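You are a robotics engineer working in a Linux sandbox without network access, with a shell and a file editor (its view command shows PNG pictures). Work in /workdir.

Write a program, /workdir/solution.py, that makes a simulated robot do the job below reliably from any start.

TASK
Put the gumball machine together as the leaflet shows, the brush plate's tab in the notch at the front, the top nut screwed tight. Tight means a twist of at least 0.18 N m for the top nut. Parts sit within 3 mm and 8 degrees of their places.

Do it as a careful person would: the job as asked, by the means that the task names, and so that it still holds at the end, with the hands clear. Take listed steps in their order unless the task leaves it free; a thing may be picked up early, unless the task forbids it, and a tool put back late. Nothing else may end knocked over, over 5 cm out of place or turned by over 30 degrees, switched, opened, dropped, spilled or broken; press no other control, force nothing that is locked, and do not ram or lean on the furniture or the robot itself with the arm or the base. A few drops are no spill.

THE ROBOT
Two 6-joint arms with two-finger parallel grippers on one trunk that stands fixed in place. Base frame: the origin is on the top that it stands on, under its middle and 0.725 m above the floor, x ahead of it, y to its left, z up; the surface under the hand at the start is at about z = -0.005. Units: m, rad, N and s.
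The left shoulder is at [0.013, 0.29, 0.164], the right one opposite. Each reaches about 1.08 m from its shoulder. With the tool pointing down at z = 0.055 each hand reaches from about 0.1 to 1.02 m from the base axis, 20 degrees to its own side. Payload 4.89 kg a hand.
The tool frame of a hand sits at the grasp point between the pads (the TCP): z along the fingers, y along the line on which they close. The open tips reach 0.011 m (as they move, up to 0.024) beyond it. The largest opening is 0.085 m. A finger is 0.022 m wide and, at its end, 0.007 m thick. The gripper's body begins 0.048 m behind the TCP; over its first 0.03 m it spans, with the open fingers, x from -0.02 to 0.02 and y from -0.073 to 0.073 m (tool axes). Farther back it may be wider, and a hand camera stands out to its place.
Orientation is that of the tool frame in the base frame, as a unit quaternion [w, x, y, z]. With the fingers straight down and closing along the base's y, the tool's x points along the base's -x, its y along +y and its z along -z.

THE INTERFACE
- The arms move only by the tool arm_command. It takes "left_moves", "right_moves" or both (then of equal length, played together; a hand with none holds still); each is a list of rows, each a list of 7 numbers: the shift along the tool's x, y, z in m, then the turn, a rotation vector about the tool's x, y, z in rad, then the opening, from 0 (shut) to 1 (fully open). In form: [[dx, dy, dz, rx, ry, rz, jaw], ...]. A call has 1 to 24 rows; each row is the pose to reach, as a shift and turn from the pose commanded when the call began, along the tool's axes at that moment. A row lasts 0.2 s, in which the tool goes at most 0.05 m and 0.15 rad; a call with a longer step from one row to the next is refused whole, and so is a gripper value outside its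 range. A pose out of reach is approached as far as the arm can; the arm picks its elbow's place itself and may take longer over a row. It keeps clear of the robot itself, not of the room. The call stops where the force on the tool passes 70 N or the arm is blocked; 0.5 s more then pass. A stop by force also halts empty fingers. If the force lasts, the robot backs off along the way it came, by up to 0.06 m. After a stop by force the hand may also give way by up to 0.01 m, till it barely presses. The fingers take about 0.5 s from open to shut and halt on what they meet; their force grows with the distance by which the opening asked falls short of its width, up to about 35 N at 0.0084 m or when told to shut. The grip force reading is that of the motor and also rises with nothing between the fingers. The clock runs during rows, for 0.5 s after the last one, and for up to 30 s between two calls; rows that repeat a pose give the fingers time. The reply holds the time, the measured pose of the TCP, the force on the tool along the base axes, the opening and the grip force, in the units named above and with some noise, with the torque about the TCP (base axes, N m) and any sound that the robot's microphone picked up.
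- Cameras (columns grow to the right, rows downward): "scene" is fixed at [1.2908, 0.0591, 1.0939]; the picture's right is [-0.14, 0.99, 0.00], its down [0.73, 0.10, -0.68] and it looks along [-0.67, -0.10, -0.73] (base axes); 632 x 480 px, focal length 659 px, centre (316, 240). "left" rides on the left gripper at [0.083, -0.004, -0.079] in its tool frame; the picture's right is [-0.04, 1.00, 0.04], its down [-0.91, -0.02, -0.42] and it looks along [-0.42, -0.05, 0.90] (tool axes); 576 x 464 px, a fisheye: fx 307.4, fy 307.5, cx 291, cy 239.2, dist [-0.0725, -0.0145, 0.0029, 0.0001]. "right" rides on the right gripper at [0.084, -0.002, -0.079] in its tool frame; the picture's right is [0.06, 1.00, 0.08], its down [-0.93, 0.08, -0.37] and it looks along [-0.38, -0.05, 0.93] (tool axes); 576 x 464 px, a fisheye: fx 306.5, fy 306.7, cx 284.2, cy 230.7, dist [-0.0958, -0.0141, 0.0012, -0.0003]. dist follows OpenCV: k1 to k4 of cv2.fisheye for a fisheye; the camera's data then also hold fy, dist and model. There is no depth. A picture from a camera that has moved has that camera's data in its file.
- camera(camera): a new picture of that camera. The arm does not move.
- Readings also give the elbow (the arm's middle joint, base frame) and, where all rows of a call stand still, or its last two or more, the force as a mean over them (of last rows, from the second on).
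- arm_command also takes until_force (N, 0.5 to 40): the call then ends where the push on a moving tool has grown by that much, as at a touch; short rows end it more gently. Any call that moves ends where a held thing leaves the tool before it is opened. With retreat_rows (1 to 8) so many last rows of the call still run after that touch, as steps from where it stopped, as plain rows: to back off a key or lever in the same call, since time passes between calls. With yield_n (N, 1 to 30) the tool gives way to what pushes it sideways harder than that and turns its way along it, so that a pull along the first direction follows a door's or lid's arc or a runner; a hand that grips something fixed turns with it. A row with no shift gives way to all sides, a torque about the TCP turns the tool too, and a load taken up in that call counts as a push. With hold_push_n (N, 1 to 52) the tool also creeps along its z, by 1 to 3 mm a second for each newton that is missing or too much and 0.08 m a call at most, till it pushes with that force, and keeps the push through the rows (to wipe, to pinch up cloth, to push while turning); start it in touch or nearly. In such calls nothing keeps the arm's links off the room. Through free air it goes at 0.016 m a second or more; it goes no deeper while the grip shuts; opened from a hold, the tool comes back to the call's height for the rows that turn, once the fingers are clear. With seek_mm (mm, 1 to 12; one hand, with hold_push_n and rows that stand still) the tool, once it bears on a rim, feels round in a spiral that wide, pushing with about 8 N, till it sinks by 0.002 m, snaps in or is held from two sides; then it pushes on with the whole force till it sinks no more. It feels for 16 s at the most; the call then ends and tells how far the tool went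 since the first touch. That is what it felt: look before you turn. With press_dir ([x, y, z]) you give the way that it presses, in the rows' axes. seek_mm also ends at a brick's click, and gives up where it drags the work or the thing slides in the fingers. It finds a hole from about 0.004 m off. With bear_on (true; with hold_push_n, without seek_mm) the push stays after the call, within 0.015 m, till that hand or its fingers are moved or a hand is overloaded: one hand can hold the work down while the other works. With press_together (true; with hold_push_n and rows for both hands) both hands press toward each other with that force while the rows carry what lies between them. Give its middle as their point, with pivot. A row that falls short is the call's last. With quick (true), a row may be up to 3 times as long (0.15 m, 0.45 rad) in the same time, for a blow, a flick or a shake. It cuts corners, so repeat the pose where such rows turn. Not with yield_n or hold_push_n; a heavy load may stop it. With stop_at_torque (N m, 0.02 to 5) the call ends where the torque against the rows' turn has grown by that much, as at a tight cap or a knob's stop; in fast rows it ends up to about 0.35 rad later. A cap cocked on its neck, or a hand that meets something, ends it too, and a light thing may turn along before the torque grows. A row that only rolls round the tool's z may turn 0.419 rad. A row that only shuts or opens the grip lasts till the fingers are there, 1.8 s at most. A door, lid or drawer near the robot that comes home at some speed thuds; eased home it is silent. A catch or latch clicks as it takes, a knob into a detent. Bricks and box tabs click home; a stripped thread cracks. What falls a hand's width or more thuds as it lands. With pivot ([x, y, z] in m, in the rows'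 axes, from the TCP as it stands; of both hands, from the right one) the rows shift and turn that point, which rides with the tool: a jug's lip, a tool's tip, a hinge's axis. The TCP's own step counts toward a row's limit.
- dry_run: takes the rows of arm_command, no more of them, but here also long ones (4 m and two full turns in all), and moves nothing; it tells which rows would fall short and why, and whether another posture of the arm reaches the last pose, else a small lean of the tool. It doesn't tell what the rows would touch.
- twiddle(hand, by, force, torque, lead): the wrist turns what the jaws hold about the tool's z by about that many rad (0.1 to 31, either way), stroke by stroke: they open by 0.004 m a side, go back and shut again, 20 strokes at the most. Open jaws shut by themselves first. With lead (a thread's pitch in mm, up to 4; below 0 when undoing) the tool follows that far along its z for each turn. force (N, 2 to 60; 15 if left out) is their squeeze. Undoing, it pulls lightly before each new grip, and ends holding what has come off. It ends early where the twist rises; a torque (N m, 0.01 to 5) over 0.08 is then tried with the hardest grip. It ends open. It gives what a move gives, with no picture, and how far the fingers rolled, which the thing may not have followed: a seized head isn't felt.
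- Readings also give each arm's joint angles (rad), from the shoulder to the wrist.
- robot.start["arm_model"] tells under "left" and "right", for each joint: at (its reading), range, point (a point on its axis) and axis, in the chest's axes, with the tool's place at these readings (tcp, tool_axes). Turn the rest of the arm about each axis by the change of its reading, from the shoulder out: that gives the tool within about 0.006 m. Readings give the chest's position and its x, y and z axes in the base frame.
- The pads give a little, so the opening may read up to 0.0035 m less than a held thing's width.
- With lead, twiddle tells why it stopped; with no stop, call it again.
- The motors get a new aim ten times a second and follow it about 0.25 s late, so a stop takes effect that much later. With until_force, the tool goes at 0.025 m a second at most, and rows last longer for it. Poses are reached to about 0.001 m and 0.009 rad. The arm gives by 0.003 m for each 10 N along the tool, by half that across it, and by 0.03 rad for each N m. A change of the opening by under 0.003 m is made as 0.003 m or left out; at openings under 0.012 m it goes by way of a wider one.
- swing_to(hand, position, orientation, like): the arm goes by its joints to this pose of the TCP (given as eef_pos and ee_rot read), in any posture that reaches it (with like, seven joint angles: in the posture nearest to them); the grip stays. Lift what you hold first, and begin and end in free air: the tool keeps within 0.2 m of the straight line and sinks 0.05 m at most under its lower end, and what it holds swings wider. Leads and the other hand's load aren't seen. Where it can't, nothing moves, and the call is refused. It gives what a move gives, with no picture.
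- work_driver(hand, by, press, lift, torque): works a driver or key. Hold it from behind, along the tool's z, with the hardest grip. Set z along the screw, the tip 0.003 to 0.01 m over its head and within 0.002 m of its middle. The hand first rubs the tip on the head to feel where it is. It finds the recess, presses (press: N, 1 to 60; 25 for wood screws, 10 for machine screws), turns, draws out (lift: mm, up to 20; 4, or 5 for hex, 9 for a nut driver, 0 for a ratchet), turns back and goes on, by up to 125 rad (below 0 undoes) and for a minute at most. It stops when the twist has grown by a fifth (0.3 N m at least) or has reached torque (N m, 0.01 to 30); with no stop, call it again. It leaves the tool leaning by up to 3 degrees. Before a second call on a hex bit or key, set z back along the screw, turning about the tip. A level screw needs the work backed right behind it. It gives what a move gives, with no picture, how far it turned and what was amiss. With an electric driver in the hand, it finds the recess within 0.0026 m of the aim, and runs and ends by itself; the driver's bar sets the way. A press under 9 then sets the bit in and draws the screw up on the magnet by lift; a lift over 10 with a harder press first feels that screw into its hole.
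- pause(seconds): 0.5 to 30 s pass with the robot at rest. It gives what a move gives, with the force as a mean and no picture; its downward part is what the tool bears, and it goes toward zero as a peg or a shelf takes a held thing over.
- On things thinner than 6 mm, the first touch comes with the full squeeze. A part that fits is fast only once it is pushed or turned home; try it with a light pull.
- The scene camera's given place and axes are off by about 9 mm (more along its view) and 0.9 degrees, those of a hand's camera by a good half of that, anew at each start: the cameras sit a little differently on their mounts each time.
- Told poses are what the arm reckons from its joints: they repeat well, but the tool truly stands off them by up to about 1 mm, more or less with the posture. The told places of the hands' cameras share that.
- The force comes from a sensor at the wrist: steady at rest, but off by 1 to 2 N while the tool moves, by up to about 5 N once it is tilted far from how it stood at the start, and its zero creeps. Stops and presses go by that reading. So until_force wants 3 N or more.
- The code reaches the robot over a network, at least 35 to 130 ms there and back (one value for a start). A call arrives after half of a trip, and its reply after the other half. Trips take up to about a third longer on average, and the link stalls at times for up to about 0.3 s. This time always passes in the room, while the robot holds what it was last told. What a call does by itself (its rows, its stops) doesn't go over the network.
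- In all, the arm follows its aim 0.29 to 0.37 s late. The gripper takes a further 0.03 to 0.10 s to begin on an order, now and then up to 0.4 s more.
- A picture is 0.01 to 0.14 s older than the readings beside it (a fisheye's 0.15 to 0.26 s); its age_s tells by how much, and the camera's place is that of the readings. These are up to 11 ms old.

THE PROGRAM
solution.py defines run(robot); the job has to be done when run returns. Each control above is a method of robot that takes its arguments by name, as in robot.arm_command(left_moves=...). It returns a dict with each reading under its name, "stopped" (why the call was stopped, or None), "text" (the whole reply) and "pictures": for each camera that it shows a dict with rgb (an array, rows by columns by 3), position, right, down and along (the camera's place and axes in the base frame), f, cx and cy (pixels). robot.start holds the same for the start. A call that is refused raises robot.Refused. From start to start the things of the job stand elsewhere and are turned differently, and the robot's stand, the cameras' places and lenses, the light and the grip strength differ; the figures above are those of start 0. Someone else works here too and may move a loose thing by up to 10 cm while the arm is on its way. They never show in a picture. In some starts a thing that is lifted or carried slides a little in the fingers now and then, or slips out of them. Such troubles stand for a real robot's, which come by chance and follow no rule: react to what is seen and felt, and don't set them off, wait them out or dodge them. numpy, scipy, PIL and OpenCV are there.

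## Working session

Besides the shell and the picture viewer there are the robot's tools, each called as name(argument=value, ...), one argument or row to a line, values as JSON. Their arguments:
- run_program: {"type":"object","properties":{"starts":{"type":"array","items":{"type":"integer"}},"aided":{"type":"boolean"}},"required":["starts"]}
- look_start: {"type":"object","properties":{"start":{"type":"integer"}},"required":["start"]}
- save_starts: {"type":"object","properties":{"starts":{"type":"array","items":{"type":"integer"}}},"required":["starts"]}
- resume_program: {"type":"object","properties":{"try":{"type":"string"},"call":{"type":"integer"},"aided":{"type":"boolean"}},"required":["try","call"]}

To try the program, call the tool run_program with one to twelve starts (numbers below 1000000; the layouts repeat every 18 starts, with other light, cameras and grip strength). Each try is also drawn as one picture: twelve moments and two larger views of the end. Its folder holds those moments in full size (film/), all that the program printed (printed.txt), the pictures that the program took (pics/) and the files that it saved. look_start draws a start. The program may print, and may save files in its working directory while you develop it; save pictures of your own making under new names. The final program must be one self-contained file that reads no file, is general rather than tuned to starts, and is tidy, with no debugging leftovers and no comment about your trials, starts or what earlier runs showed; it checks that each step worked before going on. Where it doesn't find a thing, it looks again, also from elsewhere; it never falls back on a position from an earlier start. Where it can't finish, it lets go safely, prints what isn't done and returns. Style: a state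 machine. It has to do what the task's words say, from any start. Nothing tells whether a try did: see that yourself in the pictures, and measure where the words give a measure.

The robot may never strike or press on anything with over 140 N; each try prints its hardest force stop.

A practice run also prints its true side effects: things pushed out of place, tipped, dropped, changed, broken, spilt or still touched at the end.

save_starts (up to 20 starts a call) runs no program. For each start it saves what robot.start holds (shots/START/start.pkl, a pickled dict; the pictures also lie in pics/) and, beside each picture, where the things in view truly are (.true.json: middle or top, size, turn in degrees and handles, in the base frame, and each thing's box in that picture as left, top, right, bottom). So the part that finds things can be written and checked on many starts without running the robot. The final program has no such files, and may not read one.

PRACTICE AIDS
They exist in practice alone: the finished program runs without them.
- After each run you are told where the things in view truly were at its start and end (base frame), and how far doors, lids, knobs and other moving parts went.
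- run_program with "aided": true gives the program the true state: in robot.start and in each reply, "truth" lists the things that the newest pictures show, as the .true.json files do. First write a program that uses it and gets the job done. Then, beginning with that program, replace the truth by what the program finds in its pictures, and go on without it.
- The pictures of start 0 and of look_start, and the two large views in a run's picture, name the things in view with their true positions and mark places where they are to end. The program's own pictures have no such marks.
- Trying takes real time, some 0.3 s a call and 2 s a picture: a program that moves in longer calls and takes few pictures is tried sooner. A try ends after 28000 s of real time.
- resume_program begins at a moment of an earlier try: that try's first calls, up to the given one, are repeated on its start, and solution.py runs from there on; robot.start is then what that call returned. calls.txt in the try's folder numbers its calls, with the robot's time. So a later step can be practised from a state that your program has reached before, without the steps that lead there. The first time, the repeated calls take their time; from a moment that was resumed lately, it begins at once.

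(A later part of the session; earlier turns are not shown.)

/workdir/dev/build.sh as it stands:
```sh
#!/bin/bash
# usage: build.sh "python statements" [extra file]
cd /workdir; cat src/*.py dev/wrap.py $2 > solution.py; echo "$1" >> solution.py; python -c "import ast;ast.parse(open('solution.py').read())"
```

```bash
cd /workdir && cat src/c_hand.py; sed -n 218,345p src/e_parts.py; sed -n 1,110p src/f_find.py
```

```text
# ---------------------------------------------------------------------------------------------
# The hands
# ---------------------------------------------------------------------------------------------

class Link:
    """The way to the robot; it keeps the newest readings."""

    def __init__(self, robot):
        self.robot, self.readings = robot, robot.start

    def call(self, control, **arguments):
        try:
            reply = getattr(self.robot, control)(**arguments)
        except self.robot.Refused as refusal:
            raise Trouble(f"{control} was refused: {refusal}") from refusal
        if "left_eef_pos" in reply:
            self.readings = reply
        return reply


class Hand:
    """One arm with its gripper and camera; load is the thing that it holds, in the tool frame."""

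    ROWS_PER_CALL = 24

    def __init__(self, link, side):
        self.link, self.side = link, side
        self.arm = Kinematics(side, link.readings)
        self.opening = MAX_OPENING
        self.load = None
        self.mount = inverse(self.pose()) @ told_pose(link.readings["pictures"][side])
        self.lens = Lens(link.readings["pictures"][side])

    def read(self, name):
        return np.array(self.link.readings[f"{self.side}_{name}"], float)

    def pose(self):
        return frame(self.read("eef_pos"), Rotation.from_quat(np.roll(self.read("ee_rot"), -1)).as_matrix())

    def joints(self):
        return np.delete(self.read("joint angles"), 2)

    def stance(self):
        return min((self.arm.stance_of(self.pose(), backward) for backward in (False, True)),
                   key=lambda stance: abs(wrap(self.arm.mirror * stance[SWING] - self.joints()[0])))

    def shut(self):
        return self.read("width") < 0.0015

    def carried(self):
        """The load in the base frame."""
        return replace(self.load, pose=self.pose() @ self.load.pose)

    def shape(self, opening=None):
        return hand_balls(self.read("width") if opening is None else opening, self.mount[:3, 3])

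    def load_shape(self):
        return self.load.balls() if self.load else np.zeros((0, 4))

    def balls(self):
        """Balls (x, y, z, radius) that cover the arm with its foot and its load."""
        centres, radii = self.arm.balls(self.stance()[None], np.concatenate([self.shape(), self.load_shape()]))
        foot = [(*self.arm.shoulder[:2], 0.1, 0.07), (*self.arm.shoulder[:2], 0.03, 0.09)]
        return np.concatenate([foot, np.column_stack([centres[0], radii])])

    def rows(self, poses):
        steps = [inverse(self.pose()) @ pose for pose in poses]
        return [[*map(float, step[:3, 3]), *map(float, rotation_vector(step[:3, :3])),
                 float(self.opening / MAX_OPENING)] for step in steps]

    def play(self, poses, **options):
        """Go through the poses, one to a row; whether a stop that the options ask for ended it early."""
        for batch in np.array_split(np.array(poses), -(-len(poses) // self.ROWS_PER_CALL)):
            stopped = self.link.call("arm_command", **{f"{self.side}_moves": self.rows(batch)}, **options)["stopped"]
            if self.load and self.shut():
                raise Trouble(f"the {self.load.part.name} slipped out of the fingers")
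            if stopped and not options:
                raise Trouble(stopped)
            if stopped:
                return True
            give = 0.012 + 0.0005 * options.get("until_force", 0)
            if length(self.pose()[:3, 3] - batch[-1][:3, 3]) > give and "hold_push_n" not in options:
                raise Trouble(f"the {self.side} arm fell short")
        return False

    def move(self, goal, speed=0.1, rest=0, **options):
        """Go to a pose in a straight line, and rest there for so many rows."""
        start = self.pose()
        shift, turn = goal[:3, 3] - start[:3, 3], rotation_vector(goal[:3, :3] @ start[:3, :3].T)
        count = int(max(length(shift) / (0.2 * speed), length(turn) / 0.1)) + 1
        poses = [frame(start[:3, 3] + share * shift, rotation(share * turn) @ start[:3, :3])
                 for share in np.arange(1, count + 1) / count]
        return self.play(poses + [goal] * rest, **options)

    def feel(self, shift, force):
        """Move slowly by the shift; whether a push of that force ended the move early."""
        speed = max(0.012, length(shift) / 4.6)
        return self.move(shifted(self.pose(), shift), speed, until_force=force)

    def stances_for(self, places):
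        """The stances that bring the load's foot to these places (x, y, z, the hand's yaw and lean)."""
        yaws, leans = places[:, 3], places[:, 4]
        return self.arm.stance(places[:, :3] - tool_axes(yaws, leans) @ self.load.position, yaws, leans)

    def follow(self, path, to_stances=np.asarray):
        """Go along a path, slowing to a rest at each corner."""
        poses, speed = [], 0.13 if self.load else 0.2
        for first, second in itertools.pairwise(path):
            stances = to_stances(np.linspace(first, second, 21))
            tcp, axes = self.arm.tool(stances)
            turns = rotation_vector(axes[1:] @ axes[:-1].transpose(0, 2, 1))
            count = int(20 * max(length(np.diff(tcp, axis=0)).max() / (0.2 * speed),
                                 length(turns).max() / (0.65 * speed),
                                 np.abs(np.diff(stances[:, SWING])).max() / (0.5 * speed))) + 1
            shares = np.cumsum([0.5] + [1] * (count - 1) + [0.35, 0.15, 0]) / count
            poses += map(self.arm.pose, to_stances(first + np.outer(shares, second - first)))
        self.play(poses + poses[-1:])

    def swing_to(self, stance):
        pose = self.arm.pose(stance)
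        self.link.call("swing_to", hand=self.side, position=pose[:3, 3].tolist(),
                       orientation=np.roll(Rotation.from_matrix(pose[:3, :3]).as_quat(), 1).tolist(),
                       like=np.insert(self.arm.joints(stance[None])[0][0], 2, 0).tolist())

    def grip(self, opening):
        """Ask for an opening; the opening that the fingers reach."""
        self.opening = float(np.clip(opening, 0, MAX_OPENING))
        self.play([self.pose()] * 2)
        return float(self.read("width"))

    """The freedom of a fit, from vectors along which the thing may shift and about which it may turn."""
    return np.array([(*shift, 0, 0, 0, 0) for shift in shifts] + [(0, 0, 0, *turn, 0) for turn in turns]
                    + [(0, 0, 0, 0, 0, 0, growth)])


def on_the_level(part, rise=0.0, growth=0.0):
    """The freedom of a part that rests on something level."""
    rocks = part is LYING_GLOBE
    return may_move(np.diag([0.01, 0.01, rise]), 0.2 * np.diag([rocks, rocks, bool(part.period)]), growth)


@dataclass
class Thing:
    """A part somewhere. seen tells how many of its outlines were in sight, agreement their share on edges."""
    part: Part
    pose: np.ndarray
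    scale: float
    seen: float = 0.0
    agreement: float = 0.0

    @property
    def position(self):
        return self.pose[:3, 3]

    @property
    def sized(self):
        return self.pose @ np.diag([self.scale] * 3 + [1])

    @property
    def middle(self):
        return self.point(self.part.height / 2)

    def point(self, height):
        return apply(self.sized, height * MM * UP)

    def balls(self):
        """Balls (x, y, z, radius) that cover it."""
        radius, half = self.part.radius, self.part.height / 2
        size = max(min(radius, half), 15)
        centres = (max(half, size) * UP + max(radius - size, 0) * heading(all_round(8))
                   + max(half - size, 0) * np.outer(np.linspace(-1, 1, 8), UP))
        return at_height(apply(self.sized, MM * centres), 1.2 * size * self.scale * MM)

    def post(self):
        """An upright cylinder (x, y, radius, top) that covers it."""
        x, y, z = self.middle
        return x, y, self.part.radius * self.scale * MM, z + self.part.middle_height * self.scale * MM

    def solids(self):
        """Corners of convex bodies that cover what can't be seen through."""
        return [apply(self.sized, MM * np.concatenate([at_height(contour, height) for height in heights]))
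                for contour, *heights in self.part.opaque]

    def outline(self, view):
        """The edges that a view can show of it, with their pixels and normals, and their share of all."""
        edges = self.part.edges(apply(inverse(self.pose), view.eye) / self.scale)
        pixels, normals = edges.seen(view, self.sized)
        clear = sample(view.clear, pixels, cv2.INTER_NEAREST) > 0
        return edges[clear], pixels[clear], normals[clear], clear.mean()

    def promise(self, views, reach):
        """How much of an edge its outline finds when it is shifted within reach."""
        total = 0.0
        for view in views:
            edges, pixels, normals, share = self.outline(view)
            if share > 0.3:
                pixels += best_shift(view, pixels, normals, edges.shades, self.in_pixels(view, reach))
                total += np.sqrt(np.clip(edge_strength(view, pixels, normals, edges.shades), 0, 40)).mean()
        return total

    def evidence(self, view):
        """Its promise beyond chance, weighed by how much of it is in sight: hidden edges prove nothing."""
        return (self.promise([view], 0.001) - 2) * self.outline(view)[3]

    def in_pixels(self, view, size):
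        return np.ceil(size * view.lens.focal[0] / length(view.eye - self.middle))

    def judged(self, views):
        """The thing with its agreement: edges count where they lie on the outline and run along it."""
        seen = agreed = 0.0
        for view in views:
            edges, pixels, normals, share = self.outline(view)
            if share > 0.3:
                found, strength = nearest_edges(view, pixels, normals, edges.shades, 1.5)
                across = np.abs(edge_strength(view, found, normals @ QUARTER_TURN, edges.shades))
                seen += share
                agreed += share * np.mean(np.clip((strength - 1.5 * across - 1) / 3, 0, 1))
        return replace(self, seen=seen, agreement=agreed / (seen + 1e-9))

    def fitted(self, views, freedom, reach, pivot=None):
        """The thing moved onto the edges that the views show within reach of its outline.

        Each row of freedom is a way in which it may move, and about how far: a shift (3 numbers),
        a turn about the pivot (3) and a growth (1).
        """
        pivot = frame(self.middle if pivot is None else pivot)
        freedom = freedom[length(freedom) > 0]
        free = unit(freedom)

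        def moved(values):
            change = values @ free
            return replace(self, pose=pivot @ small_pose(change) @ inverse(pivot) @ self.pose,
                           scale=self.scale + change[6])

        def misses(values):
            sized = moved(values).sized
            return np.concatenate([np.sum((view.pixels(apply(sized, points)) - found) * normals, -1)
                                   for view, points, found, normals in matches] + [[]])

        values = np.zeros(len(free))
        for leap, step, tolerance in ((reach, 3, 2.0), (0, 3, 1.0), (0, 2, 0.6), (0, 2, 0.4)):
            thing, matches = moved(values), []
            for view in views:
                edges, pixels, normals, share = thing.outline(view)
                if share > 0.3:
                    if leap:
                        pixels += best_shift(view, pixels, normals, edges.shades, thing.in_pixels(view, leap))
                    found, strength = nearest_edges(view, pixels, normals, edges.shades, step)
                    matches.append((view, *(array[strength > 2] for array in (edges.points, found, normals))))
            values = least_squares(misses, values, length(freedom), tolerance, 2)
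        return moved(values).judged(views)


def likeliest(guesses, views, reach):
    return max(guesses, key=lambda guess: guess.promise(views, reach))


# ---------------------------------------------------------------------------------------------
# The search for things on the table
# ---------------------------------------------------------------------------------------------

MAP_CORNER, MAP_CELL, MAP_SHAPE = np.array([-0.3, -1.2]), 0.003, (500, 800)


def votes(view, part, scale, table):
    """A map of the table: each edge in the view votes for the place where the part's mark would touch it."""
    image = view.smooth @ np.float32(part.mark.shade[:3])
    slopes = [np.int16(cv2.Sobel(image, -1, *order)) for order in ((1, 0), (0, 1))]
    rows, columns = np.nonzero(cv2.Canny(*slopes, 10, 16, L2gradient=True) * view.clear)
    pixels, outward = np.column_stack([columns, rows]), -unit(np.dstack(slopes)[rows, columns])
    rays = view.rays(pixels)
    normals = unit(np.cross(view.rays(pixels + outward @ QUARTER_TURN), rays))
    starts = view.eye - scale * part.mark.support(normals)
    distances = (table - starts[:, 2]) / np.minimum(rays[:, 2], -0.01)
    cells = (starts[:, :2] + distances[:, None] * rays[:, :2] - MAP_CORNER) / MAP_CELL
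    on_table = sample(view.table, pixels + 4 * outward, cv2.INTER_NEAREST) > 0
    weights = distances * np.where(on_table | (part is BASE), 1, 0.15)
    return np.histogram2d(*cells.T, MAP_SHAPE, [(-0.5, size - 0.5) for size in MAP_SHAPE], weights=weights)[0]


def likely_places(views, part, scale, table):
    """Places where the part may stand, the likeliest first."""
    tally = np.float32(sum(votes(view, part, scale, table) for view in views))
    width = 1 + part.radius / 70 + part.play / 5
    tally = cv2.GaussianBlur(tally, (0, 0), width) - cv2.GaussianBlur(tally, (0, 0), 4 * width)
    peaks = np.argwhere((tally == cv2.dilate(tally, np.ones((9, 9)))) & (tally > 0.1 * tally.max()))
    return at_height(MAP_CORNER + MAP_CELL * peaks[np.argsort(-tally[tuple(peaks.T)])], table)


def share_of(views, points, mask):
    """The share of the points, over all views that have them in sight, at which a view's mask is set."""
    hits = sights = 0
    for view in views:
        pixels = view.pixels(points)
        clear = sample(view.clear, pixels, cv2.INTER_NEAREST) > 0
        hits, sights = hits + np.sum(sample(mask(view), pixels, cv2.INTER_NEAREST)[clear] > 0), sights + clear.sum()
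    return hits / max(sights, 1)


def resting(part, place, yaw, scale):
    """The part as it stands or lies at a place on the table."""
    axes = rotation((0, part.tip * DEG, 0))
    foot = scale * MM * (part.middle_height * UP - part.height / 2 * axes[:, 2])
    return Thing(part, upright(place, yaw) @ frame(foot, axes), scale)


def merit(thing, views):
    """How sure it is that the thing is there: its edges agree, and bare table lies round it."""
    place = thing.middle - thing.part.middle_height * thing.scale * MM * UP

    def share(radius, height, mask=lambda view: view.table):
        return share_of(views, place + at_height(circle(radius), height) * thing.scale * MM, mask)

    apart = 0.3 + 1.6 * share(thing.part.radius + 10, 0)
    if thing.part.name == NUT.name:         # so small an outline often finds edges by chance
        apart = share(30, 12) / 0.75 * (share(5, 22) < 0.6)
    coloured = thing.part is not LID or share(35, 14, lambda view: view.red) > 0.4
    return coloured * thing.agreement * min(1, apart) * min(1, thing.seen + 0.3)


def nearest_views(views, thing):
    return sorted((view for view in views if thing.outline(view)[3] > 0.5),
                  key=lambda view: length(view.eye - thing.position))[:5]


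def first_guess(views, part, place, scale):
    """The likeliest way for a part to rest at a place for which it got votes."""
    things = [resting(part, place, yaw * DEG, scale) for yaw in np.arange(0, part.period or 1, 6)]
    if part is LYING_GLOBE:
        things = [replace(thing, pose=turned(thing.pose, rock * DEG * thing.pose[:3, 1], thing.middle))
                  for thing in things for rock in range(-24, 25, 8)]
    if part.play:
        best = likeliest(things, views, 0.003)
        things = [resting(part, place + part.play * MM * share * heading(yaw), yaw, scale)
                  for yaw in azimuth(best.pose[:3, 2]) + all_round(2) for share in np.linspace(-1, 1, 13)]
    return likeliest(things, views, 0.003)


def search(views, part, scale, table, allowed, loose=False):
    """The part on the table, at a place that is allowed, or None. With loose, scale and table are guesses."""
    freedom = on_the_level(part, 0.005 * loose, 0.05 * loose)
    best, (least, count) = None, (0.45, 4) if part is LYING_GLOBE else (0.5, 10)
    for place in itertools.islice(filter(allowed, likely_places(views, part, scale, table)), count):
        nearest = nearest_views(views, resting(part, place, 0, scale))
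        if len(nearest) > 1 or (nearest and length(nearest[0].eye - place) < 0.45):
            thing = first_guess(nearest[:3], part, place, scale).fitted(nearest, freedom, 0.005)
            if merit(thing, nearest) > least:
                best, least = thing, merit(thing, nearest)
    return best


@dataclass
class Leaflet:
    """A sheet that leans over a foot sheet: x, y, the azimuth that it faces, and its width."""
    x: float
    y: float
    facing: float
    width: float
    table: float = -0.005

    FRONT = np.array([0.229, 0, 0])                             # in widths; both sheets begin here
    SHEETS = np.array([(-0.364, 0, 0.632), (-0.458, 0, 0)])

    def placed(self, points):
        return apply(upright((self.x, self.y, self.table), self.facing), self.width * np.array(points))
```

```bash
cd /workdir && cat runs/037*/printed.txt runs/0{38,41,42,44,45}*/log.txt runs/046*/printed.txt 2>/dev/null | grep -aE "^[A-Z_]+: " | sort | uniq -c | sort -rn | head -60; ls runs | cut -c1-3 | uniq -c | tail -15; df -h /workdir | tail -1
```

```text
     14 CHOOSE: no hand can stand the rod sleeve up
     13 APPROACH: no free way for the right arm
      9 SEEK: not found: rod sleeve
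      8 CARRY: the candy wheel slipped out of the fingers
      7 SEEK: not found: top nut
      5 INSPECT: the brush plate does not show in its place
      4 SEEK: not found: gasket
      4 SEEK: not found: candy wheel
      4 PRESS: the left arm fell short
      4 LOWER: the top nut does not go down to its seat
      3 SEEK: the top nut does not show clearly
      3 RECOVER: the right arm fell short
      3 PRESS: the right arm fell short
      3 LOWER: the candy wheel does not go down to its seat
      3 GRASP: the candy wheel slipped out of the fingers
      3 GRASP: the brush plate slipped out of the fingers
      3 CARRY: the top nut slipped out of the fingers
      3 CARRY: the rod sleeve slipped out of the fingers
      3 CARRY: the brush plate slipped out of the fingers
      2 LOWER: the top nut met nothing at its seat
      2 LOWER: the gasket met nothing at its seat
      2 GRASP: the top nut has slid in the fingers
      2 GRASP: the lid slipped out of the fingers
      2 CHOOSE: no hand can stand the top nut up
      2 CARRY: the lid slipped out of the fingers
      2 AIM: the gasket slipped out of the fingers
      1 STAND_UP: the top nut slipped out of the fingers
      1 SET_DOWN: the top nut slipped out of the fingers
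      1 SEEK: not found: globe
      1 SCREW: the top nut did not catch its thread
      1 RECOVER: the left arm fell short
      1 RECOVER: the candy wheel slipped out of the fingers
      1 PRESS: the gasket does not go home
      1 LOWER: the top nut does not show in the fingers
      1 LOWER: the lid does not go down to its seat
      1 INSPECT: the top nut does not show in its place
      1 INSPECT: the globe does not show in its place
      1 INSPECT: the gasket does not show in its place
      1 GRASP: the globe slipped out of the fingers
      1 GRASP: the candy wheel has slid in the fingers
      1 GRASP: the brush plate does not show in the fingers
      1 CHOOSE: no hand can take the top nut to the machine
      1 CHOOSE: no hand can take the candy wheel to the machine
      1 CARRY: the globe slipped out of the fingers
      1 CARRY: the gasket slipped out of the fingers
      1 APPROACH: the top nut does not show clearly
      1 APPROACH: not found: top nut
      1 AIM: the lid does not show in the fingers
      1 032
      5 033
      3 034
      4 035
      2 036
      6 037
      1 038
      1 039
      1 040
     12 041
      4 042
      4 043
     12 044
     12 045
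     12 046
/dev/vda        252G   11G   71G  13% /
```

```bash
cd /workdir && cat src/b_plan.py
```

```text
# ---------------------------------------------------------------------------------------------
# Arm kinematics and path planning
#
# A "stance" is (swing, reach, height, turn, lean): the azimuth of the arm's plane, the place of
# the wrist in that plane, the azimuth (from that plane) toward which the hand's back leans, and
# that lean. With a positive lean the hand's camera comes to stand over the finger tips.
# ---------------------------------------------------------------------------------------------

UPPER_ARM, FOREARM, WRIST_SIDE, WRIST_OUT, WRIST_TO_TCP = 0.425, 0.392, 0.134, 0.1, 0.242
SWING, REACH, HEIGHT, TURN, LEAN = range(5)
STANCE_METRES = np.array([0.6, 1.0, 1.0, 0.22, 0.26])
MAX_OPENING = 0.085
PAD_HALF_WIDTH, PAD_TIP = 0.011, 0.0235

# Balls that cover an arm: share of the upper arm, of the forearm, offset sideways and along
# the second wrist axis, radius.
ARM_BALLS = np.array(
    [(0, 0, side, 0, 0.063) for side in (0.0, 0.06, 0.1, 0.13, 0.158)]
    + [(along, 0, 0.138, 0, 0.043 + 0.05 * (along - 0.5) ** 2) for along in np.linspace(0.1, 0.9, 16)]
    + [(1, 0, side, 0, 0.068) for side in (0.155, 0.11, 0.06, 0.02)]
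    + [(1, along, 0.007, 0, 0.046) for along in np.linspace(0.14, 0.88, 8)]
    + [(1, 1, side, 0, 0.05) for side in (-0.015, 0.03, 0.08)]
    + [(1, 1, WRIST_SIDE, out, 0.05) for out in (-0.02, 0.015, 0.055)])
SHOULDER_BALLS, UPPER_BALLS, FOREARM_BALLS = 5, 21, 30

# Balls (x, y, z, radius) that cover the mast between the arms.
MAST_BALLS = np.array(
    [(0, 0, 0.03, 0.06), (0.04, 0, 0.08, 0.04), (-0.05, 0, 0.09, 0.04), (-0.09, 0, 0.09, 0.04)]
    + [(-0.01 - 0.165 * up, 0, 0.09 + 0.69 * up, 0.035) for up in np.linspace(0, 1, 20)]
    + [(-0.13, y, 0.85, 0.07) for y in (-0.05, 0.05)])


def tool_axes(yaw, lean):
    """Tool axes (columns) of a hand whose back leans toward the azimuth yaw."""
    yaw, lean = np.broadcast_arrays(yaw, lean)
    back, cos, sin = heading(yaw), np.cos(lean)[..., None], np.sin(lean)[..., None]
    return np.stack([sin * UP - cos * back, heading(yaw + np.pi / 2), -sin * back - cos * UP], -1)


def raised(stances, rise):
    return stances + rise * np.eye(5)[HEIGHT]


def pad_tip(opening):
    """How far the finger tips reach beyond the TCP; they swing on links of 57 mm."""
    return PAD_TIP - 0.057 + np.sqrt(0.057 ** 2 - (opening / 2 - 0.0052) ** 2)


def finger_solids(opening):
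    """Corners (tool frame) of convex bodies that cover what a hand's camera sees of the hand."""
    half, tip = opening / 2, pad_tip(opening) + 0.0005
    pad = 0.0115, [(half, tip), (half + 0.008, tip), (half + 0.014, tip - 0.005),
                   (half + 0.014, tip - 0.04), (half, tip - 0.04)]
    inner_link = 0.02, [(half + 0.003, tip - 0.038), (half + 0.016, tip - 0.038), (0.025, -0.065), (0.003, -0.06)]
    outer_link = 0.012, [(half + 0.01, tip - 0.041), (half + 0.032, tip - 0.044), (0.064 + half / 4, -0.066),
                         (0.02, -0.08)]
    palm = 0.016, [(0, -0.047), (0.03, -0.047), (0.06, -0.08), (0, -0.08)]
    return [np.array([(x, side * y, z) for x in (-depth, depth) for y, z in corners])
            for depth, corners in (pad, inner_link, outer_link, palm) for side in (1, -1)]


def hand_balls(opening, camera):
    """Balls (x, y, z, radius) in the tool frame that cover a hand; the pads come last."""
    half = opening / 2
    balls = [(0, 0, z, 0.05) for z in (-0.262, -0.23, -0.195, -0.16)]
    balls += [(0, 0, -0.122, 0.045), (0, 0, -0.072, 0.03), (-0.044, 0, -0.098, 0.028),
              (camera[0], camera[1], camera[2] - 0.022, 0.026)]
    for y, z, radius in ((0.05, -0.08, 0.026), (0.05, -0.055, 0.026), (half + 0.018, -0.03, 0.023),
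                         (half + 0.006, -0.008, 0.015), (half + 0.005, 0.011, 0.016)):
        balls += [(0, y, z, radius), (0, -y, z, radius)]
    return np.array(balls)


class Kinematics:
    """One arm; the left one is the mirror image of the right one."""

    def __init__(self, side, start):
        model = start["arm_model"][side]
        self.mirror = 1 if side == "right" else -1
        self.shoulder = np.add(model["point"][0], start["chest position"])
        self.limits = np.delete(model["range"], 2, 0) + [0.07, -0.07]

    def stance(self, tcp, yaw, lean, backward=False):
        """Stances that put the TCP at these places; all arguments broadcast."""
        wrist = tcp - WRIST_TO_TCP * tool_axes(yaw, lean)[..., 2]
        out = (wrist - self.shoulder)[..., :2]
        reach = np.sqrt(np.maximum(length(out) ** 2 - WRIST_SIDE ** 2, 0)) * (-1 if backward else 1)
        swing = wrap(azimuth(out) - self.mirror * np.arctan2(WRIST_SIDE, reach))
        return np.stack(np.broadcast_arrays(swing, reach, wrist[..., 2], wrap(yaw - swing), lean), -1)

    def stance_of(self, pose, backward=False):
        lean = np.arctan2(pose[2, 0], -pose[2, 2])
        return self.stance(pose[:3, 3], azimuth(pose[:3, 1]) - np.pi / 2, lean, backward)

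    def tool(self, stances):
        """TCP and tool axes."""
        swing, reach, height, turn, lean = np.moveaxis(stances, -1, 0)
        axes = tool_axes(swing + turn, lean)
        wrist = (self.shoulder * [1, 1, 0] + reach[..., None] * heading(swing) + height[..., None] * UP
                 + self.mirror * WRIST_SIDE * heading(swing + np.pi / 2))
        return wrist + WRIST_TO_TCP * axes[..., 2], axes

    def pose(self, stance):
        return frame(*self.tool(stance))

    def joints(self, stances):
        """Joint angles of stances (N x 5), and their ease: how far within the arm's range they lie."""
        swing, reach, height, turn, lean = stances.T
        axes = tool_axes(self.mirror * turn, lean)
        pitch = np.arctan2(-axes[:, 0, 2], -axes[:, 2, 2])
        outward = np.stack([np.cos(pitch), 0 * pitch, -np.sin(pitch)], -1)
        ahead = reach - WRIST_OUT * outward[:, 0]
        above = height - WRIST_OUT * outward[:, 2] - self.shoulder[2]
        bend = (ahead ** 2 + above ** 2 - UPPER_ARM ** 2 - FOREARM ** 2) / (2 * UPPER_ARM * FOREARM)
        elbow = np.arccos(np.clip(bend, -1, 1))
        lift = np.arctan2(ahead, above) - np.arctan2(FOREARM * np.sin(elbow),
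                                                     UPPER_ARM + FOREARM * np.cos(elbow))
        roll = np.arctan2(np.sum(outward * axes[..., 1], -1), -np.sum(outward * axes[..., 0], -1))
        joints = np.stack([self.mirror * swing, lift, elbow, lift + elbow - pitch,
                           np.arccos(axes[:, 1, 2]), roll], -1)
        inside = np.min(np.minimum(joints - self.limits[:, 0], self.limits[:, 1] - joints), -1)
        return joints, np.min([inside, elbow - 0.3, np.abs(reach) - 0.06, 2.47 - joints[:, 4]], 0)

    def balls(self, stances, in_tool):
        """Centres (N x B x 3) and radii of the balls that cover the arm and ride on its tool."""
        joints, _ = self.joints(stances)
        ahead = heading(stances[:, SWING])

        def in_plane(angle):
            return np.sin(angle)[:, None] * ahead + np.cos(angle)[:, None] * UP

        forearm = joints[:, 1] + joints[:, 2]
        links = np.stack([UPPER_ARM * in_plane(joints[:, 1]), FOREARM * in_plane(forearm),
                          self.mirror * heading(stances[:, SWING] + np.pi / 2),
                          in_plane(forearm - joints[:, 3] + np.pi / 2)], 1)
        tcp, axes = self.tool(stances)
        centres = np.concatenate([self.shoulder + ARM_BALLS[:, :4] @ links,
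                                  tcp[:, None] + in_tool[:, :3] @ axes.transpose(0, 2, 1)], 1)
        return centres, np.concatenate([ARM_BALLS[:, 4], in_tool[:, 3]])


def ball_gaps(centres, others, radii):
    """Distance of each centre (N x B x 3) from the nearest of other balls (M x 3 or N x M x 3)."""
    squares = (np.sum(centres ** 2, -1)[..., None] + np.sum(others ** 2, -1)[..., None, :]
               - 2 * centres @ np.swapaxes(others, -1, -2))
    return np.min(np.sqrt(np.maximum(squares, 0)) - radii, -1)


class Space:
    """The free room of one arm, with paths through it.

    posts are upright cylinders (x, y, radius, top, whether the gripper is meant to come close);
    solids are convex, each given by its planes (outward normal, offset); balls cover the rest of
    the robot; load covers what the hand holds; swing is where the arm stands now.
    """

    CLUTTER_HEIGHT = 0.045

    def __init__(self, arm, swing, hand, load, table, posts, solids, balls):
        self.arm, self.table, self.solids = arm, table, solids
        self.in_tool = np.concatenate([hand, load])
        self.posts = posts
        self.balls = np.concatenate([balls, MAST_BALLS])
        self.load_from = len(ARM_BALLS) + len(hand)
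        self.random = np.random.default_rng(0)
        self.swings = [self.last_swing(swing, sense) for sense in (-1, 1)]

    def last_swing(self, swing, sense):
        """How far the arm can swing before its shoulder meets something."""
        stances = np.outer(swing + sense * all_round(120), np.eye(5)[SWING]) + (0, 0.4, 0.6, 0, 0)
        gaps = self.gaps(stances)[:, :SHOULDER_BALLS].min(1)
        return stances[np.append(np.flatnonzero(gaps < min(0.004, gaps[0] - 0.001)), -1)[0], SWING]

    def clearance(self, stances):
        """The least of the arm's ease and its gaps to anything else."""
        shape, stances = np.shape(stances)[:-1], np.reshape(stances, (-1, 5))
        result = np.where(np.searchsorted(self.swings, stances[:, SWING]) == 1, self.arm.joints(stances)[1], -1)
        reached = np.flatnonzero(result > -0.1)
        for first in range(0, len(reached), 200):
            batch = reached[first:first + 200]
            result[batch] = np.minimum(result[batch], self.gaps(stances[batch]).min(1))
        return result.reshape(shape)

    def gaps(self, stances):
        centres, radii = self.arm.balls(stances, self.in_tool)
        gaps = ball_gaps(centres, self.balls[:, :3], self.balls[:, 3])

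        def limit(balls, distance):
            gaps[:, balls] = np.minimum(gaps[:, balls], distance)

        for x, y, radius, top, close in self.posts:
            balls = slice(len(ARM_BALLS) + 4 if close else None)
            aside, above = length(centres[:, balls, :2] - (x, y)) - radius, centres[:, balls, 2] - top
            limit(balls, np.hypot(np.maximum(aside, 0), np.maximum(above, 0)))
        for planes in self.solids:
            limit(slice(None), np.max(centres @ planes[:, :3].T - planes[:, 3], -1))
        links, hand = slice(SHOULDER_BALLS, len(ARM_BALLS)), slice(len(ARM_BALLS), self.load_from - 4)
        limit(links, centres[:, links, 2] - self.table - self.CLUTTER_HEIGHT)
        limit(hand, centres[:, hand, 2] - self.table + 0.04)
        limit(slice(self.load_from, None), centres[:, self.load_from:, 2] - self.table)
        wrist, gripper = slice(FOREARM_BALLS, None), slice(len(ARM_BALLS) + 4, None)
        foot = self.arm.shoulder - np.outer([0.06, 0.13], UP)
        limit(wrist, ball_gaps(centres[:, wrist], foot, np.array([0.075, 0.1])))
        limit(wrist, ball_gaps(centres[:, wrist], centres[:, :UPPER_BALLS], radii[:UPPER_BALLS]))
        forearm = slice(UPPER_BALLS, FOREARM_BALLS + 3)
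        limit(gripper, ball_gaps(centres[:, gripper], centres[:, forearm], radii[forearm]))
        gaps -= radii
        gaps[:, :SHOULDER_BALLS + 2] *= 4       # the shoulder moves on a fixed circle: it needs less room
        return gaps

    @staticmethod
    def line(start, goal, step=0.012):
        count = int(length((goal - start) * STANCE_METRES) / step) + 2
        return np.linspace(start, goal, count)

    def checker(self, start, goal, berth):
        """A test of stances on a way between two ends, near which the berth may be narrower."""
        ends = np.array([start, goal])
        room = self.clearance(ends)

        def passable(stances):
            apart = length((stances[:, None] - ends) * STANCE_METRES)
            needed = np.where(apart < 0.05, room, np.maximum(room, 0) + 0.25 * (apart - 0.05)).min(1) - 0.003
            return (np.all(np.abs(np.diff(stances, axis=0)) < 1)
                    and np.all((self.clearance(stances) >= np.minimum(berth, needed)) | (apart[:, 0] < 0.02)))
        return passable

    def path(self, start, goal):
        """Stances from start to goal with as wide a berth as can be had, or None."""
        if self.clearance(goal) < -0.05 or self.gaps(goal[None]).min() < 0:
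            return None

        def free(first, second):
            return passable(self.line(first, second))

        for berth, search in ((0.04, self.arch), (0.025, self.arch), (0.025, self.tree),
                              (0.012, self.arch), (0.012, self.tree), (0.002, self.tree)):
            passable = self.checker(start, goal, berth)
            path = search(start, goal, free)
            if path:
                return self.shortened(path, free)
        return None

    @staticmethod
    def arch(start, goal, free):
        """Up, across and down, as low as will do; a hand that leans less turns more freely."""
        for lean, rise in itertools.product((90 * DEG, 49 * DEG), (0.0, 0.05, 0.1, 0.16, 0.22)):
            first, last = start.copy(), goal.copy()
            first[HEIGHT] = last[HEIGHT] = max(start[HEIGHT], goal[HEIGHT]) + rise
            first[LEAN], last[LEAN] = min(start[LEAN], lean), min(goal[LEAN], lean)
            if free(first, last) and free(start, first) and free(last, goal):
                return [start, first, last, goal]
        return None

    def tree(self, start, goal, free):
        """Two random trees, grown from both ends till they meet."""
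        low, high = np.minimum(start, goal), np.maximum(start, goal)
        low = np.minimum(low, [low[SWING] - 0.7, 0.15, 0.3, -2.9, 35 * DEG])
        high = np.maximum(high, [high[SWING] + 0.7, 0.75, 0.72, 2.9, 0])
        trees = [[[start]], [[goal]]]
        for attempt in range(500):
            target = self.random.uniform(low, high)
            tips = {}
            for which in (attempt % 2, 1 - attempt % 2):
                branches = trees[which]
                apart = length((np.array([branch[-1] for branch in branches]) - target) * STANCE_METRES)
                branch = branches[np.argmin(apart)]
                for stance in self.line(branch[-1], target, 0.08)[1:]:
                    if not free(branch[-1], stance):
                        break
                    branch = branch + [stance]
                    branches.append(branch)
                tips[which], target = branch, branch[-1]
            if np.allclose(tips[0][-1], tips[1][-1]):
                return tips[0] + tips[1][-2::-1]
        return None

    @staticmethod
    def shortened(path, free):
        kept, here = [path[0]], 0
        while here < len(path) - 1:
            here = next(there for there in range(len(path) - 1, here, -1)
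                        if there == here + 1 or free(path[here], path[there]))
            kept.append(path[here])
        return kept
```

```bash
cd /workdir && dev/build.sh "Dv.stop=(4,'CHOOSE')" && cat dev/short.sh dev/brief.sh dev/seg.sh
```

```text
#!/bin/bash
for d in /workdir/runs/$1*; do echo "== ${d##*/} $(grep -c SLID $d/log.txt) slid, $(grep -c 'feel True' $d/log.txt) touches"; grep -n -E '^[A-Z_]+:|^the [^g]|^the g[al]|^not |heard|Traceback|Error' $d/log.txt | cut -c1-110 | head -${2:-25}; done
#!/bin/bash
# troubles of runs
for d in /workdir/runs/$1*; do echo "== $d"; grep -n -E '^[A-Z_]+:|^the |^not |SLID|  ! |Traceback|Error' $d/log.txt | cut -c1-150 | head -${2:-25}; done
#!/bin/bash
sed -n "$2p" /workdir/runs/$1/log.txt | grep -v "    route" | uniq | sed -e 's/    feel True h \([0-9.-]*\) df.*/T\1/' -e 's/    feel False h \([0-9.-]*\) df.*/F\1/' -e 's/    find .* pic \([0-9]*\) False/N\1/' -e 's/ t [0-9]* real [0-9]*//' | cut -c1-150 | awk '/^[TFN][0-9-]/{printf "%s ",$0;p=1;next}{if(p)print "";p=0;print}'; echo
```

run_program(
  starts=[205,201],
  aided=true,
)

```text
start 205: the program ran to its end; ended at 445 s after 198 calls; force stops 0; side effects: gum brush is still touched; picture: runs/047_start205/film.png
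truly, at the start (base frame, m): candy wheel middle [0.471, 0.114, 0.008], turned -160.0 degrees; brush plate middle [0.107, 0.06, 0.003], turned -89.0 degrees; rod sleeve middle [0.38, -0.009, 0.034], turned -150.0 degrees; gasket middle [-0.02, -0.168, -0.002], turned -37.0 degrees; globe middle [0.569, 0.221, 0.051], turned -57.0 degrees; gumball machine lid middle [0.207, 0.298, 0.01], turned 108.0 degrees; top nut middle [0.388, 0.221, 0.006], turned -72.0 degrees; thumb nut middle [0.528, 0.587, 0.008], turned -75.0 degrees; scrap tray middle [0.639, 0.536, 0.007], turned 38.0 degrees; thumb nut middle [0.573, 0.626, 0.008], turned -80.0 degrees; thumb nut middle [0.631, 0.674, 0.008], turned -95.0 degrees
truly, at the end (base frame, m): candy wheel middle [0.269, 0.093, 0.078], turned -137.0 degrees; brush plate middle [0.3, 0.173, 0.202], turned 93.0 degrees; rod sleeve middle [0.38, -0.009, 0.034], turned -150.0 degrees; gasket middle [-0.02, -0.168, -0.002], turned -37.0 degrees; globe middle [0.569, 0.221, 0.051], turned -57.0 degrees; gumball machine lid middle [0.207, 0.298, 0.01], turned 108.0 degrees; top nut middle [0.388, 0.221, 0.006], turned -72.0 degrees; gumball machine base middle [0.275, 0.094, 0.107], turned 102.0 degrees; leaflet middle [-0.136, 0.163, 0.123], turned 56.0 degrees; thumb nut middle [0.528, 0.587, 0.008], turned -75.0 degrees

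start 201: the program ran to its end; ended at 504 s after 258 calls; force stops 0; side effects: none; picture: runs/047_start201/film.png
truly, at the start (base frame, m): candy wheel middle [0.448, -0.024, 0.009], turned 105.0 degrees; brush plate middle [0.268, -0.093, 0.004], turned 116.0 degrees; rod sleeve middle [0.361, -0.319, 0.036], turned 82.0 degrees; gasket middle [0.667, -0.366, -0.001], turned -10.0 degrees; globe middle [0.151, 0.087, 0.054], turned 31.0 degrees; gumball machine lid middle [0.563, -0.269, 0.011], turned 130.0 degrees; top nut middle [0.141, -0.203, 0.007], turned -49.0 degrees; leaflet middle [0.329, -0.608, 0.121], turned 141.0 degrees; gumball machine base middle [0.366, -0.188, 0.112], turned 162.0 degrees
truly, at the end (base frame, m): candy wheel middle [0.365, -0.193, 0.082], turned 44.0 degrees; brush plate middle [0.37, -0.178, 0.088], turned 159.0 degrees; rod sleeve middle [0.365, -0.194, 0.138], turned 111.0 degrees; gasket middle [0.366, -0.194, 0.072], turned 15.0 degrees; globe middle [0.151, 0.087, 0.054], turned 31.0 degrees; gumball machine lid middle [0.563, -0.269, 0.011], turned 130.0 degrees; top nut middle [0.141, -0.203, 0.007], turned -49.0 degrees; gumball machine base middle [0.367, -0.188, 0.112], turned 162.0 degrees; scrap tray middle [-0.052, 0.208, 0.008], turned 136.0 degrees; thumb nut middle [-0.162, 0.119, 0.009], turned 54.0 degrees
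```

```bash
cd /workdir && dev/seg.sh 047_start205 1,400 | cut -c1-220 | tail -90
```

```text
[call 90] 1 RECOVER
[call 90] 1 SEEK
    fit base pic 30 agree 0.75 seen 2.00 shift [-0.3  0.4  0. ] yaw -0.0 true-est [ 0.  0. -1.] tall -0 yaw 0
    find brush plate pic 30 ('0.78', 0.0, array([0.1221, 0.0602, 0.0043]), array([0., 0., 1.]), 'true-est [ 1.  0. -1.] tall -1 yaw 0')
    find brush plate pic 32 ('0.73', 0.0, array([0.1221, 0.0598, 0.0043]), array([0., 0., 1.]), 'true-est [ 1.  0. -1.] tall -1 yaw 1')
[call 100] 1 CHOOSE
    grip right (56, 5) 0 yaws 120 312 room 13 
[call 100] 1 APPROACH
APPROACH: no free way for the right arm
[call 100] 1 RECOVER
[call 100] 1 SEEK
    fit base pic 34 agree 0.76 seen 2.00 shift [-0.1  0.2  0. ] yaw 0.2 true-est [ 1.  0. -1.] tall -0 yaw -0
    find brush plate pic 34 ('0.75', 0.0, array([0.1223, 0.0604, 0.0043]), array([0., 0., 1.]), 'true-est [ 1. -0. -1.] tall -1 yaw 0')
    find brush plate pic 36 ('0.64', 0.0, array([0.122 , 0.0599, 0.0043]), array([0., 0., 1.]), 'true-est [ 1.  0. -1.] tall -1 yaw 1')
[call 110] 1 CHOOSE
    grip right (56, 5) 0 yaws 120 312 room 13 
[call 110] 1 APPROACH
APPROACH: no free way for the right arm
[call 110] 1 RECOVER
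[call 110] 1 SEEK
    fit base pic 38 agree 0.74 seen 2.00 shift [ 0.3 -0.3  0. ] yaw -0.3 true-est [ 0.  0. -1.] tall -0 yaw 0
    find brush plate pic 38 ('0.77', 0.0, array([0.1222, 0.0602, 0.0043]), array([0., 0., 1.]), 'true-est [ 1. -0. -1.] tall -1 yaw 0')
    find brush plate pic 40 ('0.63', 0.0, array([0.1219, 0.0599, 0.0043]), array([0., 0., 1.]), 'true-est [ 1.  0. -1.] tall -1 yaw 1')
[call 120] 1 CHOOSE
    grip right (56, 5) 0 yaws 465 297 room 12 
[call 120] 1 APPROACH
APPROACH: no free way for the right arm
[call 120] 1 RECOVER
[call 120] 1 SEEK
    fit base pic 42 agree 0.73 seen 2.00 shift [-0.2  0.2  0. ] yaw 0.1 true-est [ 0.  0. -1.] tall -0 yaw 0
    find brush plate pic 42 ('0.77', 0.0, array([0.1222, 0.0605, 0.0043]), array([0., 0., 1.]), 'true-est [ 1. -0. -1.] tall -1 yaw -0')
    find brush plate pic 44 ('0.69', 0.0, array([0.122 , 0.0601, 0.0043]), array([0., 0., 1.]), 'true-est [ 1.  0. -1.] tall -1 yaw 1')
[call 130] 1 CHOOSE
    grip right (56, 5) 0 yaws 120 312 room 13 
[call 130] 1 APPROACH
APPROACH: no free way for the right arm
[call 130] 1 RECOVER
[call 130] 1 SEEK
    fit base pic 46 agree 0.75 seen 2.00 shift [-0.1  0.   0. ] yaw 0.0 true-est [ 1.  0. -1.] tall -0 yaw 0
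    find brush plate pic 46 ('0.75', 0.0, array([0.1222, 0.0601, 0.0043]), array([0., 0., 1.]), 'true-est [ 1.  0. -1.] tall -1 yaw 0')
    find brush plate pic 48 ('0.68', 0.0, array([0.1221, 0.0598, 0.0043]), array([0., 0., 1.]), 'true-est [ 1.  0. -1.] tall -1 yaw 1')
[call 140] 1 CHOOSE
    grip right (15, -8) 0 yaws 30 30 room 13 [ 0.1365 -0.0593]
[call 140] 1 APPROACH
    fit brush plate pic 49 agree 0.86 seen 1.00 shift [ 0.1 -0.4  0. ] yaw 0.0 true-est [ 1.  1. -1.] tall -1 yaw 1
    fit brush plate pic 50 agree 0.83 seen 1.00 shift [0.4 0.3 0. ] yaw 0.5 true-est [ 1.  0. -1.] tall -1 yaw 0
[call 144] 1 GRASP
    fit brush plate pic 51 agree 0.77 seen 0.82 shift [-0.2  0.1  0. ] yaw -0.2 true-est [ 1.  0. -1.] tall -1 yaw 0
    hold pic 52 agree 0.76 free 0.78 slide [0. 0. 0.] turn [ 0.  -0.  -0.1] true-est [ 0. -0. -1.] tall +0 yaw 0
[call 152] 1 SET_DOWN
    hold pic 53 agree 0.67 free 0.74 slide [ 0.2 -0.1  0. ] turn [-0.1 -0.   0.2] true-est [ 1. -0. -1.] tall +0 yaw 1
T-0.1 
[call 160] 1 SEEK
    fit base pic 55 agree 0.77 seen 2.00 shift [0.3 0.2 0. ] yaw 1.0 true-est [ 0. -0. -1.] tall -0 yaw -1
    find brush plate pic 55 ('0.83', 0.0, array([ 0.1365, -0.0586,  0.0043]), array([0., 0., 1.]), 'true-est [ 1. -0. -1.] tall -1 yaw 0')
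    find brush plate pic 57 ('0.77', 0.0, array([ 0.1364, -0.0591,  0.0043]), array([0., 0., 1.]), 'true-est [ 1.  0. -1.] tall -1 yaw 0')
[call 170] 1 CHOOSE
    grip right (56, 5) 0 yaws -52 140 room 24 
[call 170] 1 APPROACH
    fit brush plate pic 58 agree 0.91 seen 1.00 shift [ 0.3 -1.1  0. ] yaw 0.2 true-est [ 1.  1. -1.] tall -1 yaw 0
    fit brush plate pic 59 agree 0.95 seen 1.00 shift [ 0.2 -0.2  0. ] yaw -0.2 true-est [ 0.  2. -1.] tall -1 yaw 0
[call 174] 1 GRASP
    fit brush plate pic 60 agree 0.88 seen 0.74 shift [0.5 0.2 0. ] yaw 0.3 true-est [-0.  1. -1.] tall -1 yaw 0
    hold pic 61 agree 0.72 free 0.68 slide [ 0.2 -0.1  0.3] turn [-0.3  0.   0.2] true-est [ 0.  1. -1.] tall +0 yaw 0
[call 182] 1 CARRY
[call 185] 1 AIM
    hold pic 62 agree 0.58 free 0.63 slide [ 0.3 -0.1  0.5] turn [ 0.9  0.  -0.6] true-est [ 0. -1. -1.] tall +0 yaw -0
    fit base pic 64 agree 0.69 seen 1.06 shift [-1.1  0.8 -1.6] yaw -1.6 true-est [ 1. -1.  1.] tall -0 yaw 1
AIM: the right arm fell short
[call 191] 1 RECOVER
[call 191] 1 SET_DOWN
SET_DOWN: the right arm fell short
[call 192] 1 RECOVER
[call 192] 1 SET_DOWN
SET_DOWN: the right arm fell short
[call 193] 1 RECOVER
[call 193] 1 SET_DOWN
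SET_DOWN: the right arm fell short
[call 194] 1 RECOVER
[call 194] 1 SET_DOWN
SET_DOWN: the right arm fell short
[call 195] 1 RECOVER
[call 195] 1 SET_DOWN
SET_DOWN: the right arm fell short
[call 196] 1 RECOVER
[call 196] 1 SET_DOWN
SET_DOWN: the right arm fell short
[call 197] 1 FINISH
not fitted: brush plate, rod sleeve, gasket, globe, lid, top nut
```

```bash
cd /workdir && awk '/^--- 18[7-9] |^--- 19[0-3] /{p=1} /^--- 194 /{p=0} p' runs/047_start205/replies.txt | grep -v "^left_\(moment\|force\|width\|grasp\)\|chest\|right_moment" | cut -c1-260; grep -n "" runs/047_start205/log.txt | sed -n 25,45p | cut -c1-160
```

```text
--- 187 arm_command {}
time: 427.5
left_eef_pos: [0.4351, 0.422, 0.4185]
left_ee_rot: [0.001, 0.959, -0.282, 0.0]
left_mean force: [0.74, -0.74, 0.02]
left_joint angles: [-0.372, -0.312, 0.0, 1.646, 1.332, 1.569, 2.196]
left_elbow: [-0.0589, 0.3659, 0.569]
right_eef_pos: [0.3542, 0.1655, 0.273]
right_ee_rot: [0.213, 0.788, -0.393, 0.424]
right_force: [-1.2, 1.5, -0.3]
right_mean force: [-0.6, 1.42, -0.55]
right_width: 0.0227
right_grasp_force: 41.2
right_joint angles: [1.168, 0.731, 0.0, 0.874, 0.955, 2.377, -0.763]
right_elbow: [0.1651, -0.1562, 0.48]
right joints allow a turn about the tool's z of: [3.84, -2.269]
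--- 188 camera {'camera': 'right'}
taken
--- 189 arm_command {}
time: 429.8
left_eef_pos: [0.4351, 0.422, 0.4185]
left_ee_rot: [0.001, 0.959, -0.282, 0.0]
left_mean force: [0.75, -0.69, 0.03]
left_joint angles: [-0.372, -0.312, 0.0, 1.646, 1.332, 1.569, 2.196]
left_elbow: [-0.0589, 0.3659, 0.569]
right_eef_pos: [0.2823, 0.2064, 0.2726]
right_ee_rot: [0.21, 0.788, -0.396, 0.423]
right_force: [-0.1, 1.1, -0.3]
right_mean force: [-0.2, 1.18, -0.34]
right_width: 0.0227
right_grasp_force: 40.6
right_joint angles: [1.274, 0.838, 0.0, 0.67, 0.785, 2.311, -0.648]
right_elbow: [0.1459, -0.1161, 0.4481]
right joints allow a turn about the tool's z of: [3.665, -2.269]
--- 190 camera {'camera': 'right'}
taken
--- 191 arm_command {}
time: 431.0
left_eef_pos: [0.4351, 0.4219, 0.4185]
left_ee_rot: [0.001, 0.959, -0.282, 0.0]
left_joint angles: [-0.372, -0.312, 0.0, 1.646, 1.332, 1.569, 2.196]
left_elbow: [-0.0589, 0.3659, 0.569]
right_eef_pos: [0.2778, 0.1805, 0.2722]
right_ee_rot: [0.199, 0.797, -0.376, 0.429]
right_force: [-0.2, 1.8, -0.2]
right_width: 0.0227
right_grasp_force: 40.4
right_joint angles: [1.278, 0.719, 0.0, 0.887, 0.915, 2.34, -0.693]
right_elbow: [0.1343, -0.1499, 0.484]
right hand out of reach, approached as far as the arm can: row 2 (row 2: the arm would meet the other arm; short by 0.01 m and 0.017 rad)
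right joints allow a turn about the tool's z of: [2.618, -2.269]
--- 192 arm_command {}
time: 432.9
left_eef_pos: [0.4351, 0.4219, 0.4185]
left_ee_rot: [0.001, 0.959, -0.282, 0.0]
left_joint angles: [-0.372, -0.312, 0.0, 1.646, 1.332, 1.569, 2.196]
left_elbow: [-0.0589, 0.3659, 0.569]
right_eef_pos: [0.2778, 0.1806, 0.272]
right_ee_rot: [0.199, 0.797, -0.376, 0.429]
right_force: [-0.4, 2.0, -0.1]
right_width: 0.0227
right_grasp_force: 40.6
right_joint angles: [1.276, 0.721, 0.0, 0.885, 0.913, 2.339, -0.691]
right_elbow: [0.1351, -0.1501, 0.4829]
right hand out of reach, approached as far as the arm can: row 1 (row 1: the arm would meet the other arm; short by 0.007 m and 0.035 rad)
right joints allow a turn about the tool's z of: [2.618, -2.269]
--- 193 arm_command {}
time: 434.8
left_eef_pos: [0.4351, 0.4219, 0.4185]
left_ee_rot: [0.001, 0.959, -0.283, 0.0]
left_joint angles: [-0.372, -0.312, 0.0, 1.646, 1.332, 1.569, 2.196]
left_elbow: [-0.0589, 0.3659, 0.569]
right_eef_pos: [0.2778, 0.1806, 0.272]
right_ee_rot: [0.2, 0.797, -0.377, 0.428]
right_force: [-0.5, 2.0, -0.2]
right_width: 0.0227
right_grasp_force: 40.1
right_joint angles: [1.276, 0.721, 0.0, 0.885, 0.913, 2.339, -0.691]
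right_elbow: [0.1351, -0.1501, 0.4829]
right hand out of reach, approached as far as the arm can: row 1 (row 1: the arm would meet the other arm; short by 0.007 m and 0.035 rad)
right joints allow a turn about the tool's z of: [2.618, -2.269]
25:    feel False h 159.4 df [ 0.  -0.3  0.7]
26:    feel False h 114.3 df [-0.2 -0.7 -0.1]
27:    feel True h 70.6 df [-0.3  0.5  0.4]
28:[call 72 t 157 real 139] 0 RELEASE
29:[call 75 t 162 real 142] 0 INSPECT
30:    fit base pic 24 agree 0.84 seen 1.98 shift [-0.2 -0.2 -0.3] yaw 0.3 true-est [ 0.  1. -1.] tall -0 yaw 0
31:    sits True candy wheel pic 24 agree 0.79 seen 3.0 off [ 0.8  1.1 -1.4] tilt 1.5 yaw 1.3 true-est [ 0.  1. -1.] tall +0 yaw 1
32:[call 81 t 168 real 148] 0 NEXT
33:[call 81 t 168 real 148] 1 CHOOSE
34:    grip right (56, 5) 0 yaws 121 312 room 13 
35:[call 81 t 168 real 148] 1 APPROACH
36:APPROACH: no free way for the right arm
37:[call 81 t 168 real 148] 1 RECOVER
38:[call 81 t 168 real 148] 1 SEEK
39:    fit base pic 26 agree 0.68 seen 2.00 shift [0.2 0.3 0. ] yaw 0.1 true-est [ 0.  1. -1.] tall -0 yaw 0
40:    find brush plate pic 26 ('0.80', 0.0, array([0.1223, 0.06  , 0.0043]), array([0., 0., 1.]), 'true-est [ 1.  0. -1.] tall -1 yaw 0')
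41:    find brush plate pic 26 ('0.80', 0.0, array([0.1223, 0.06  , 0.0043]), array([0., 0., 1.]), 'true-est [ 1.  0. -1.] tall -1 yaw 0')
42:    find brush plate pic 28 ('0.70', 0.0, array([0.1219, 0.0598, 0.0043]), array([0., 0., 1.]), 'true-est [ 1.  0. -1.] tall -1 yaw 1')
43:[call 90 t 188 real 166] 1 CHOOSE
44:    grip right (56, 5) 0 yaws 120 312 room 13 
45:[call 90 t 188 real 166] 1 APPROACH
```

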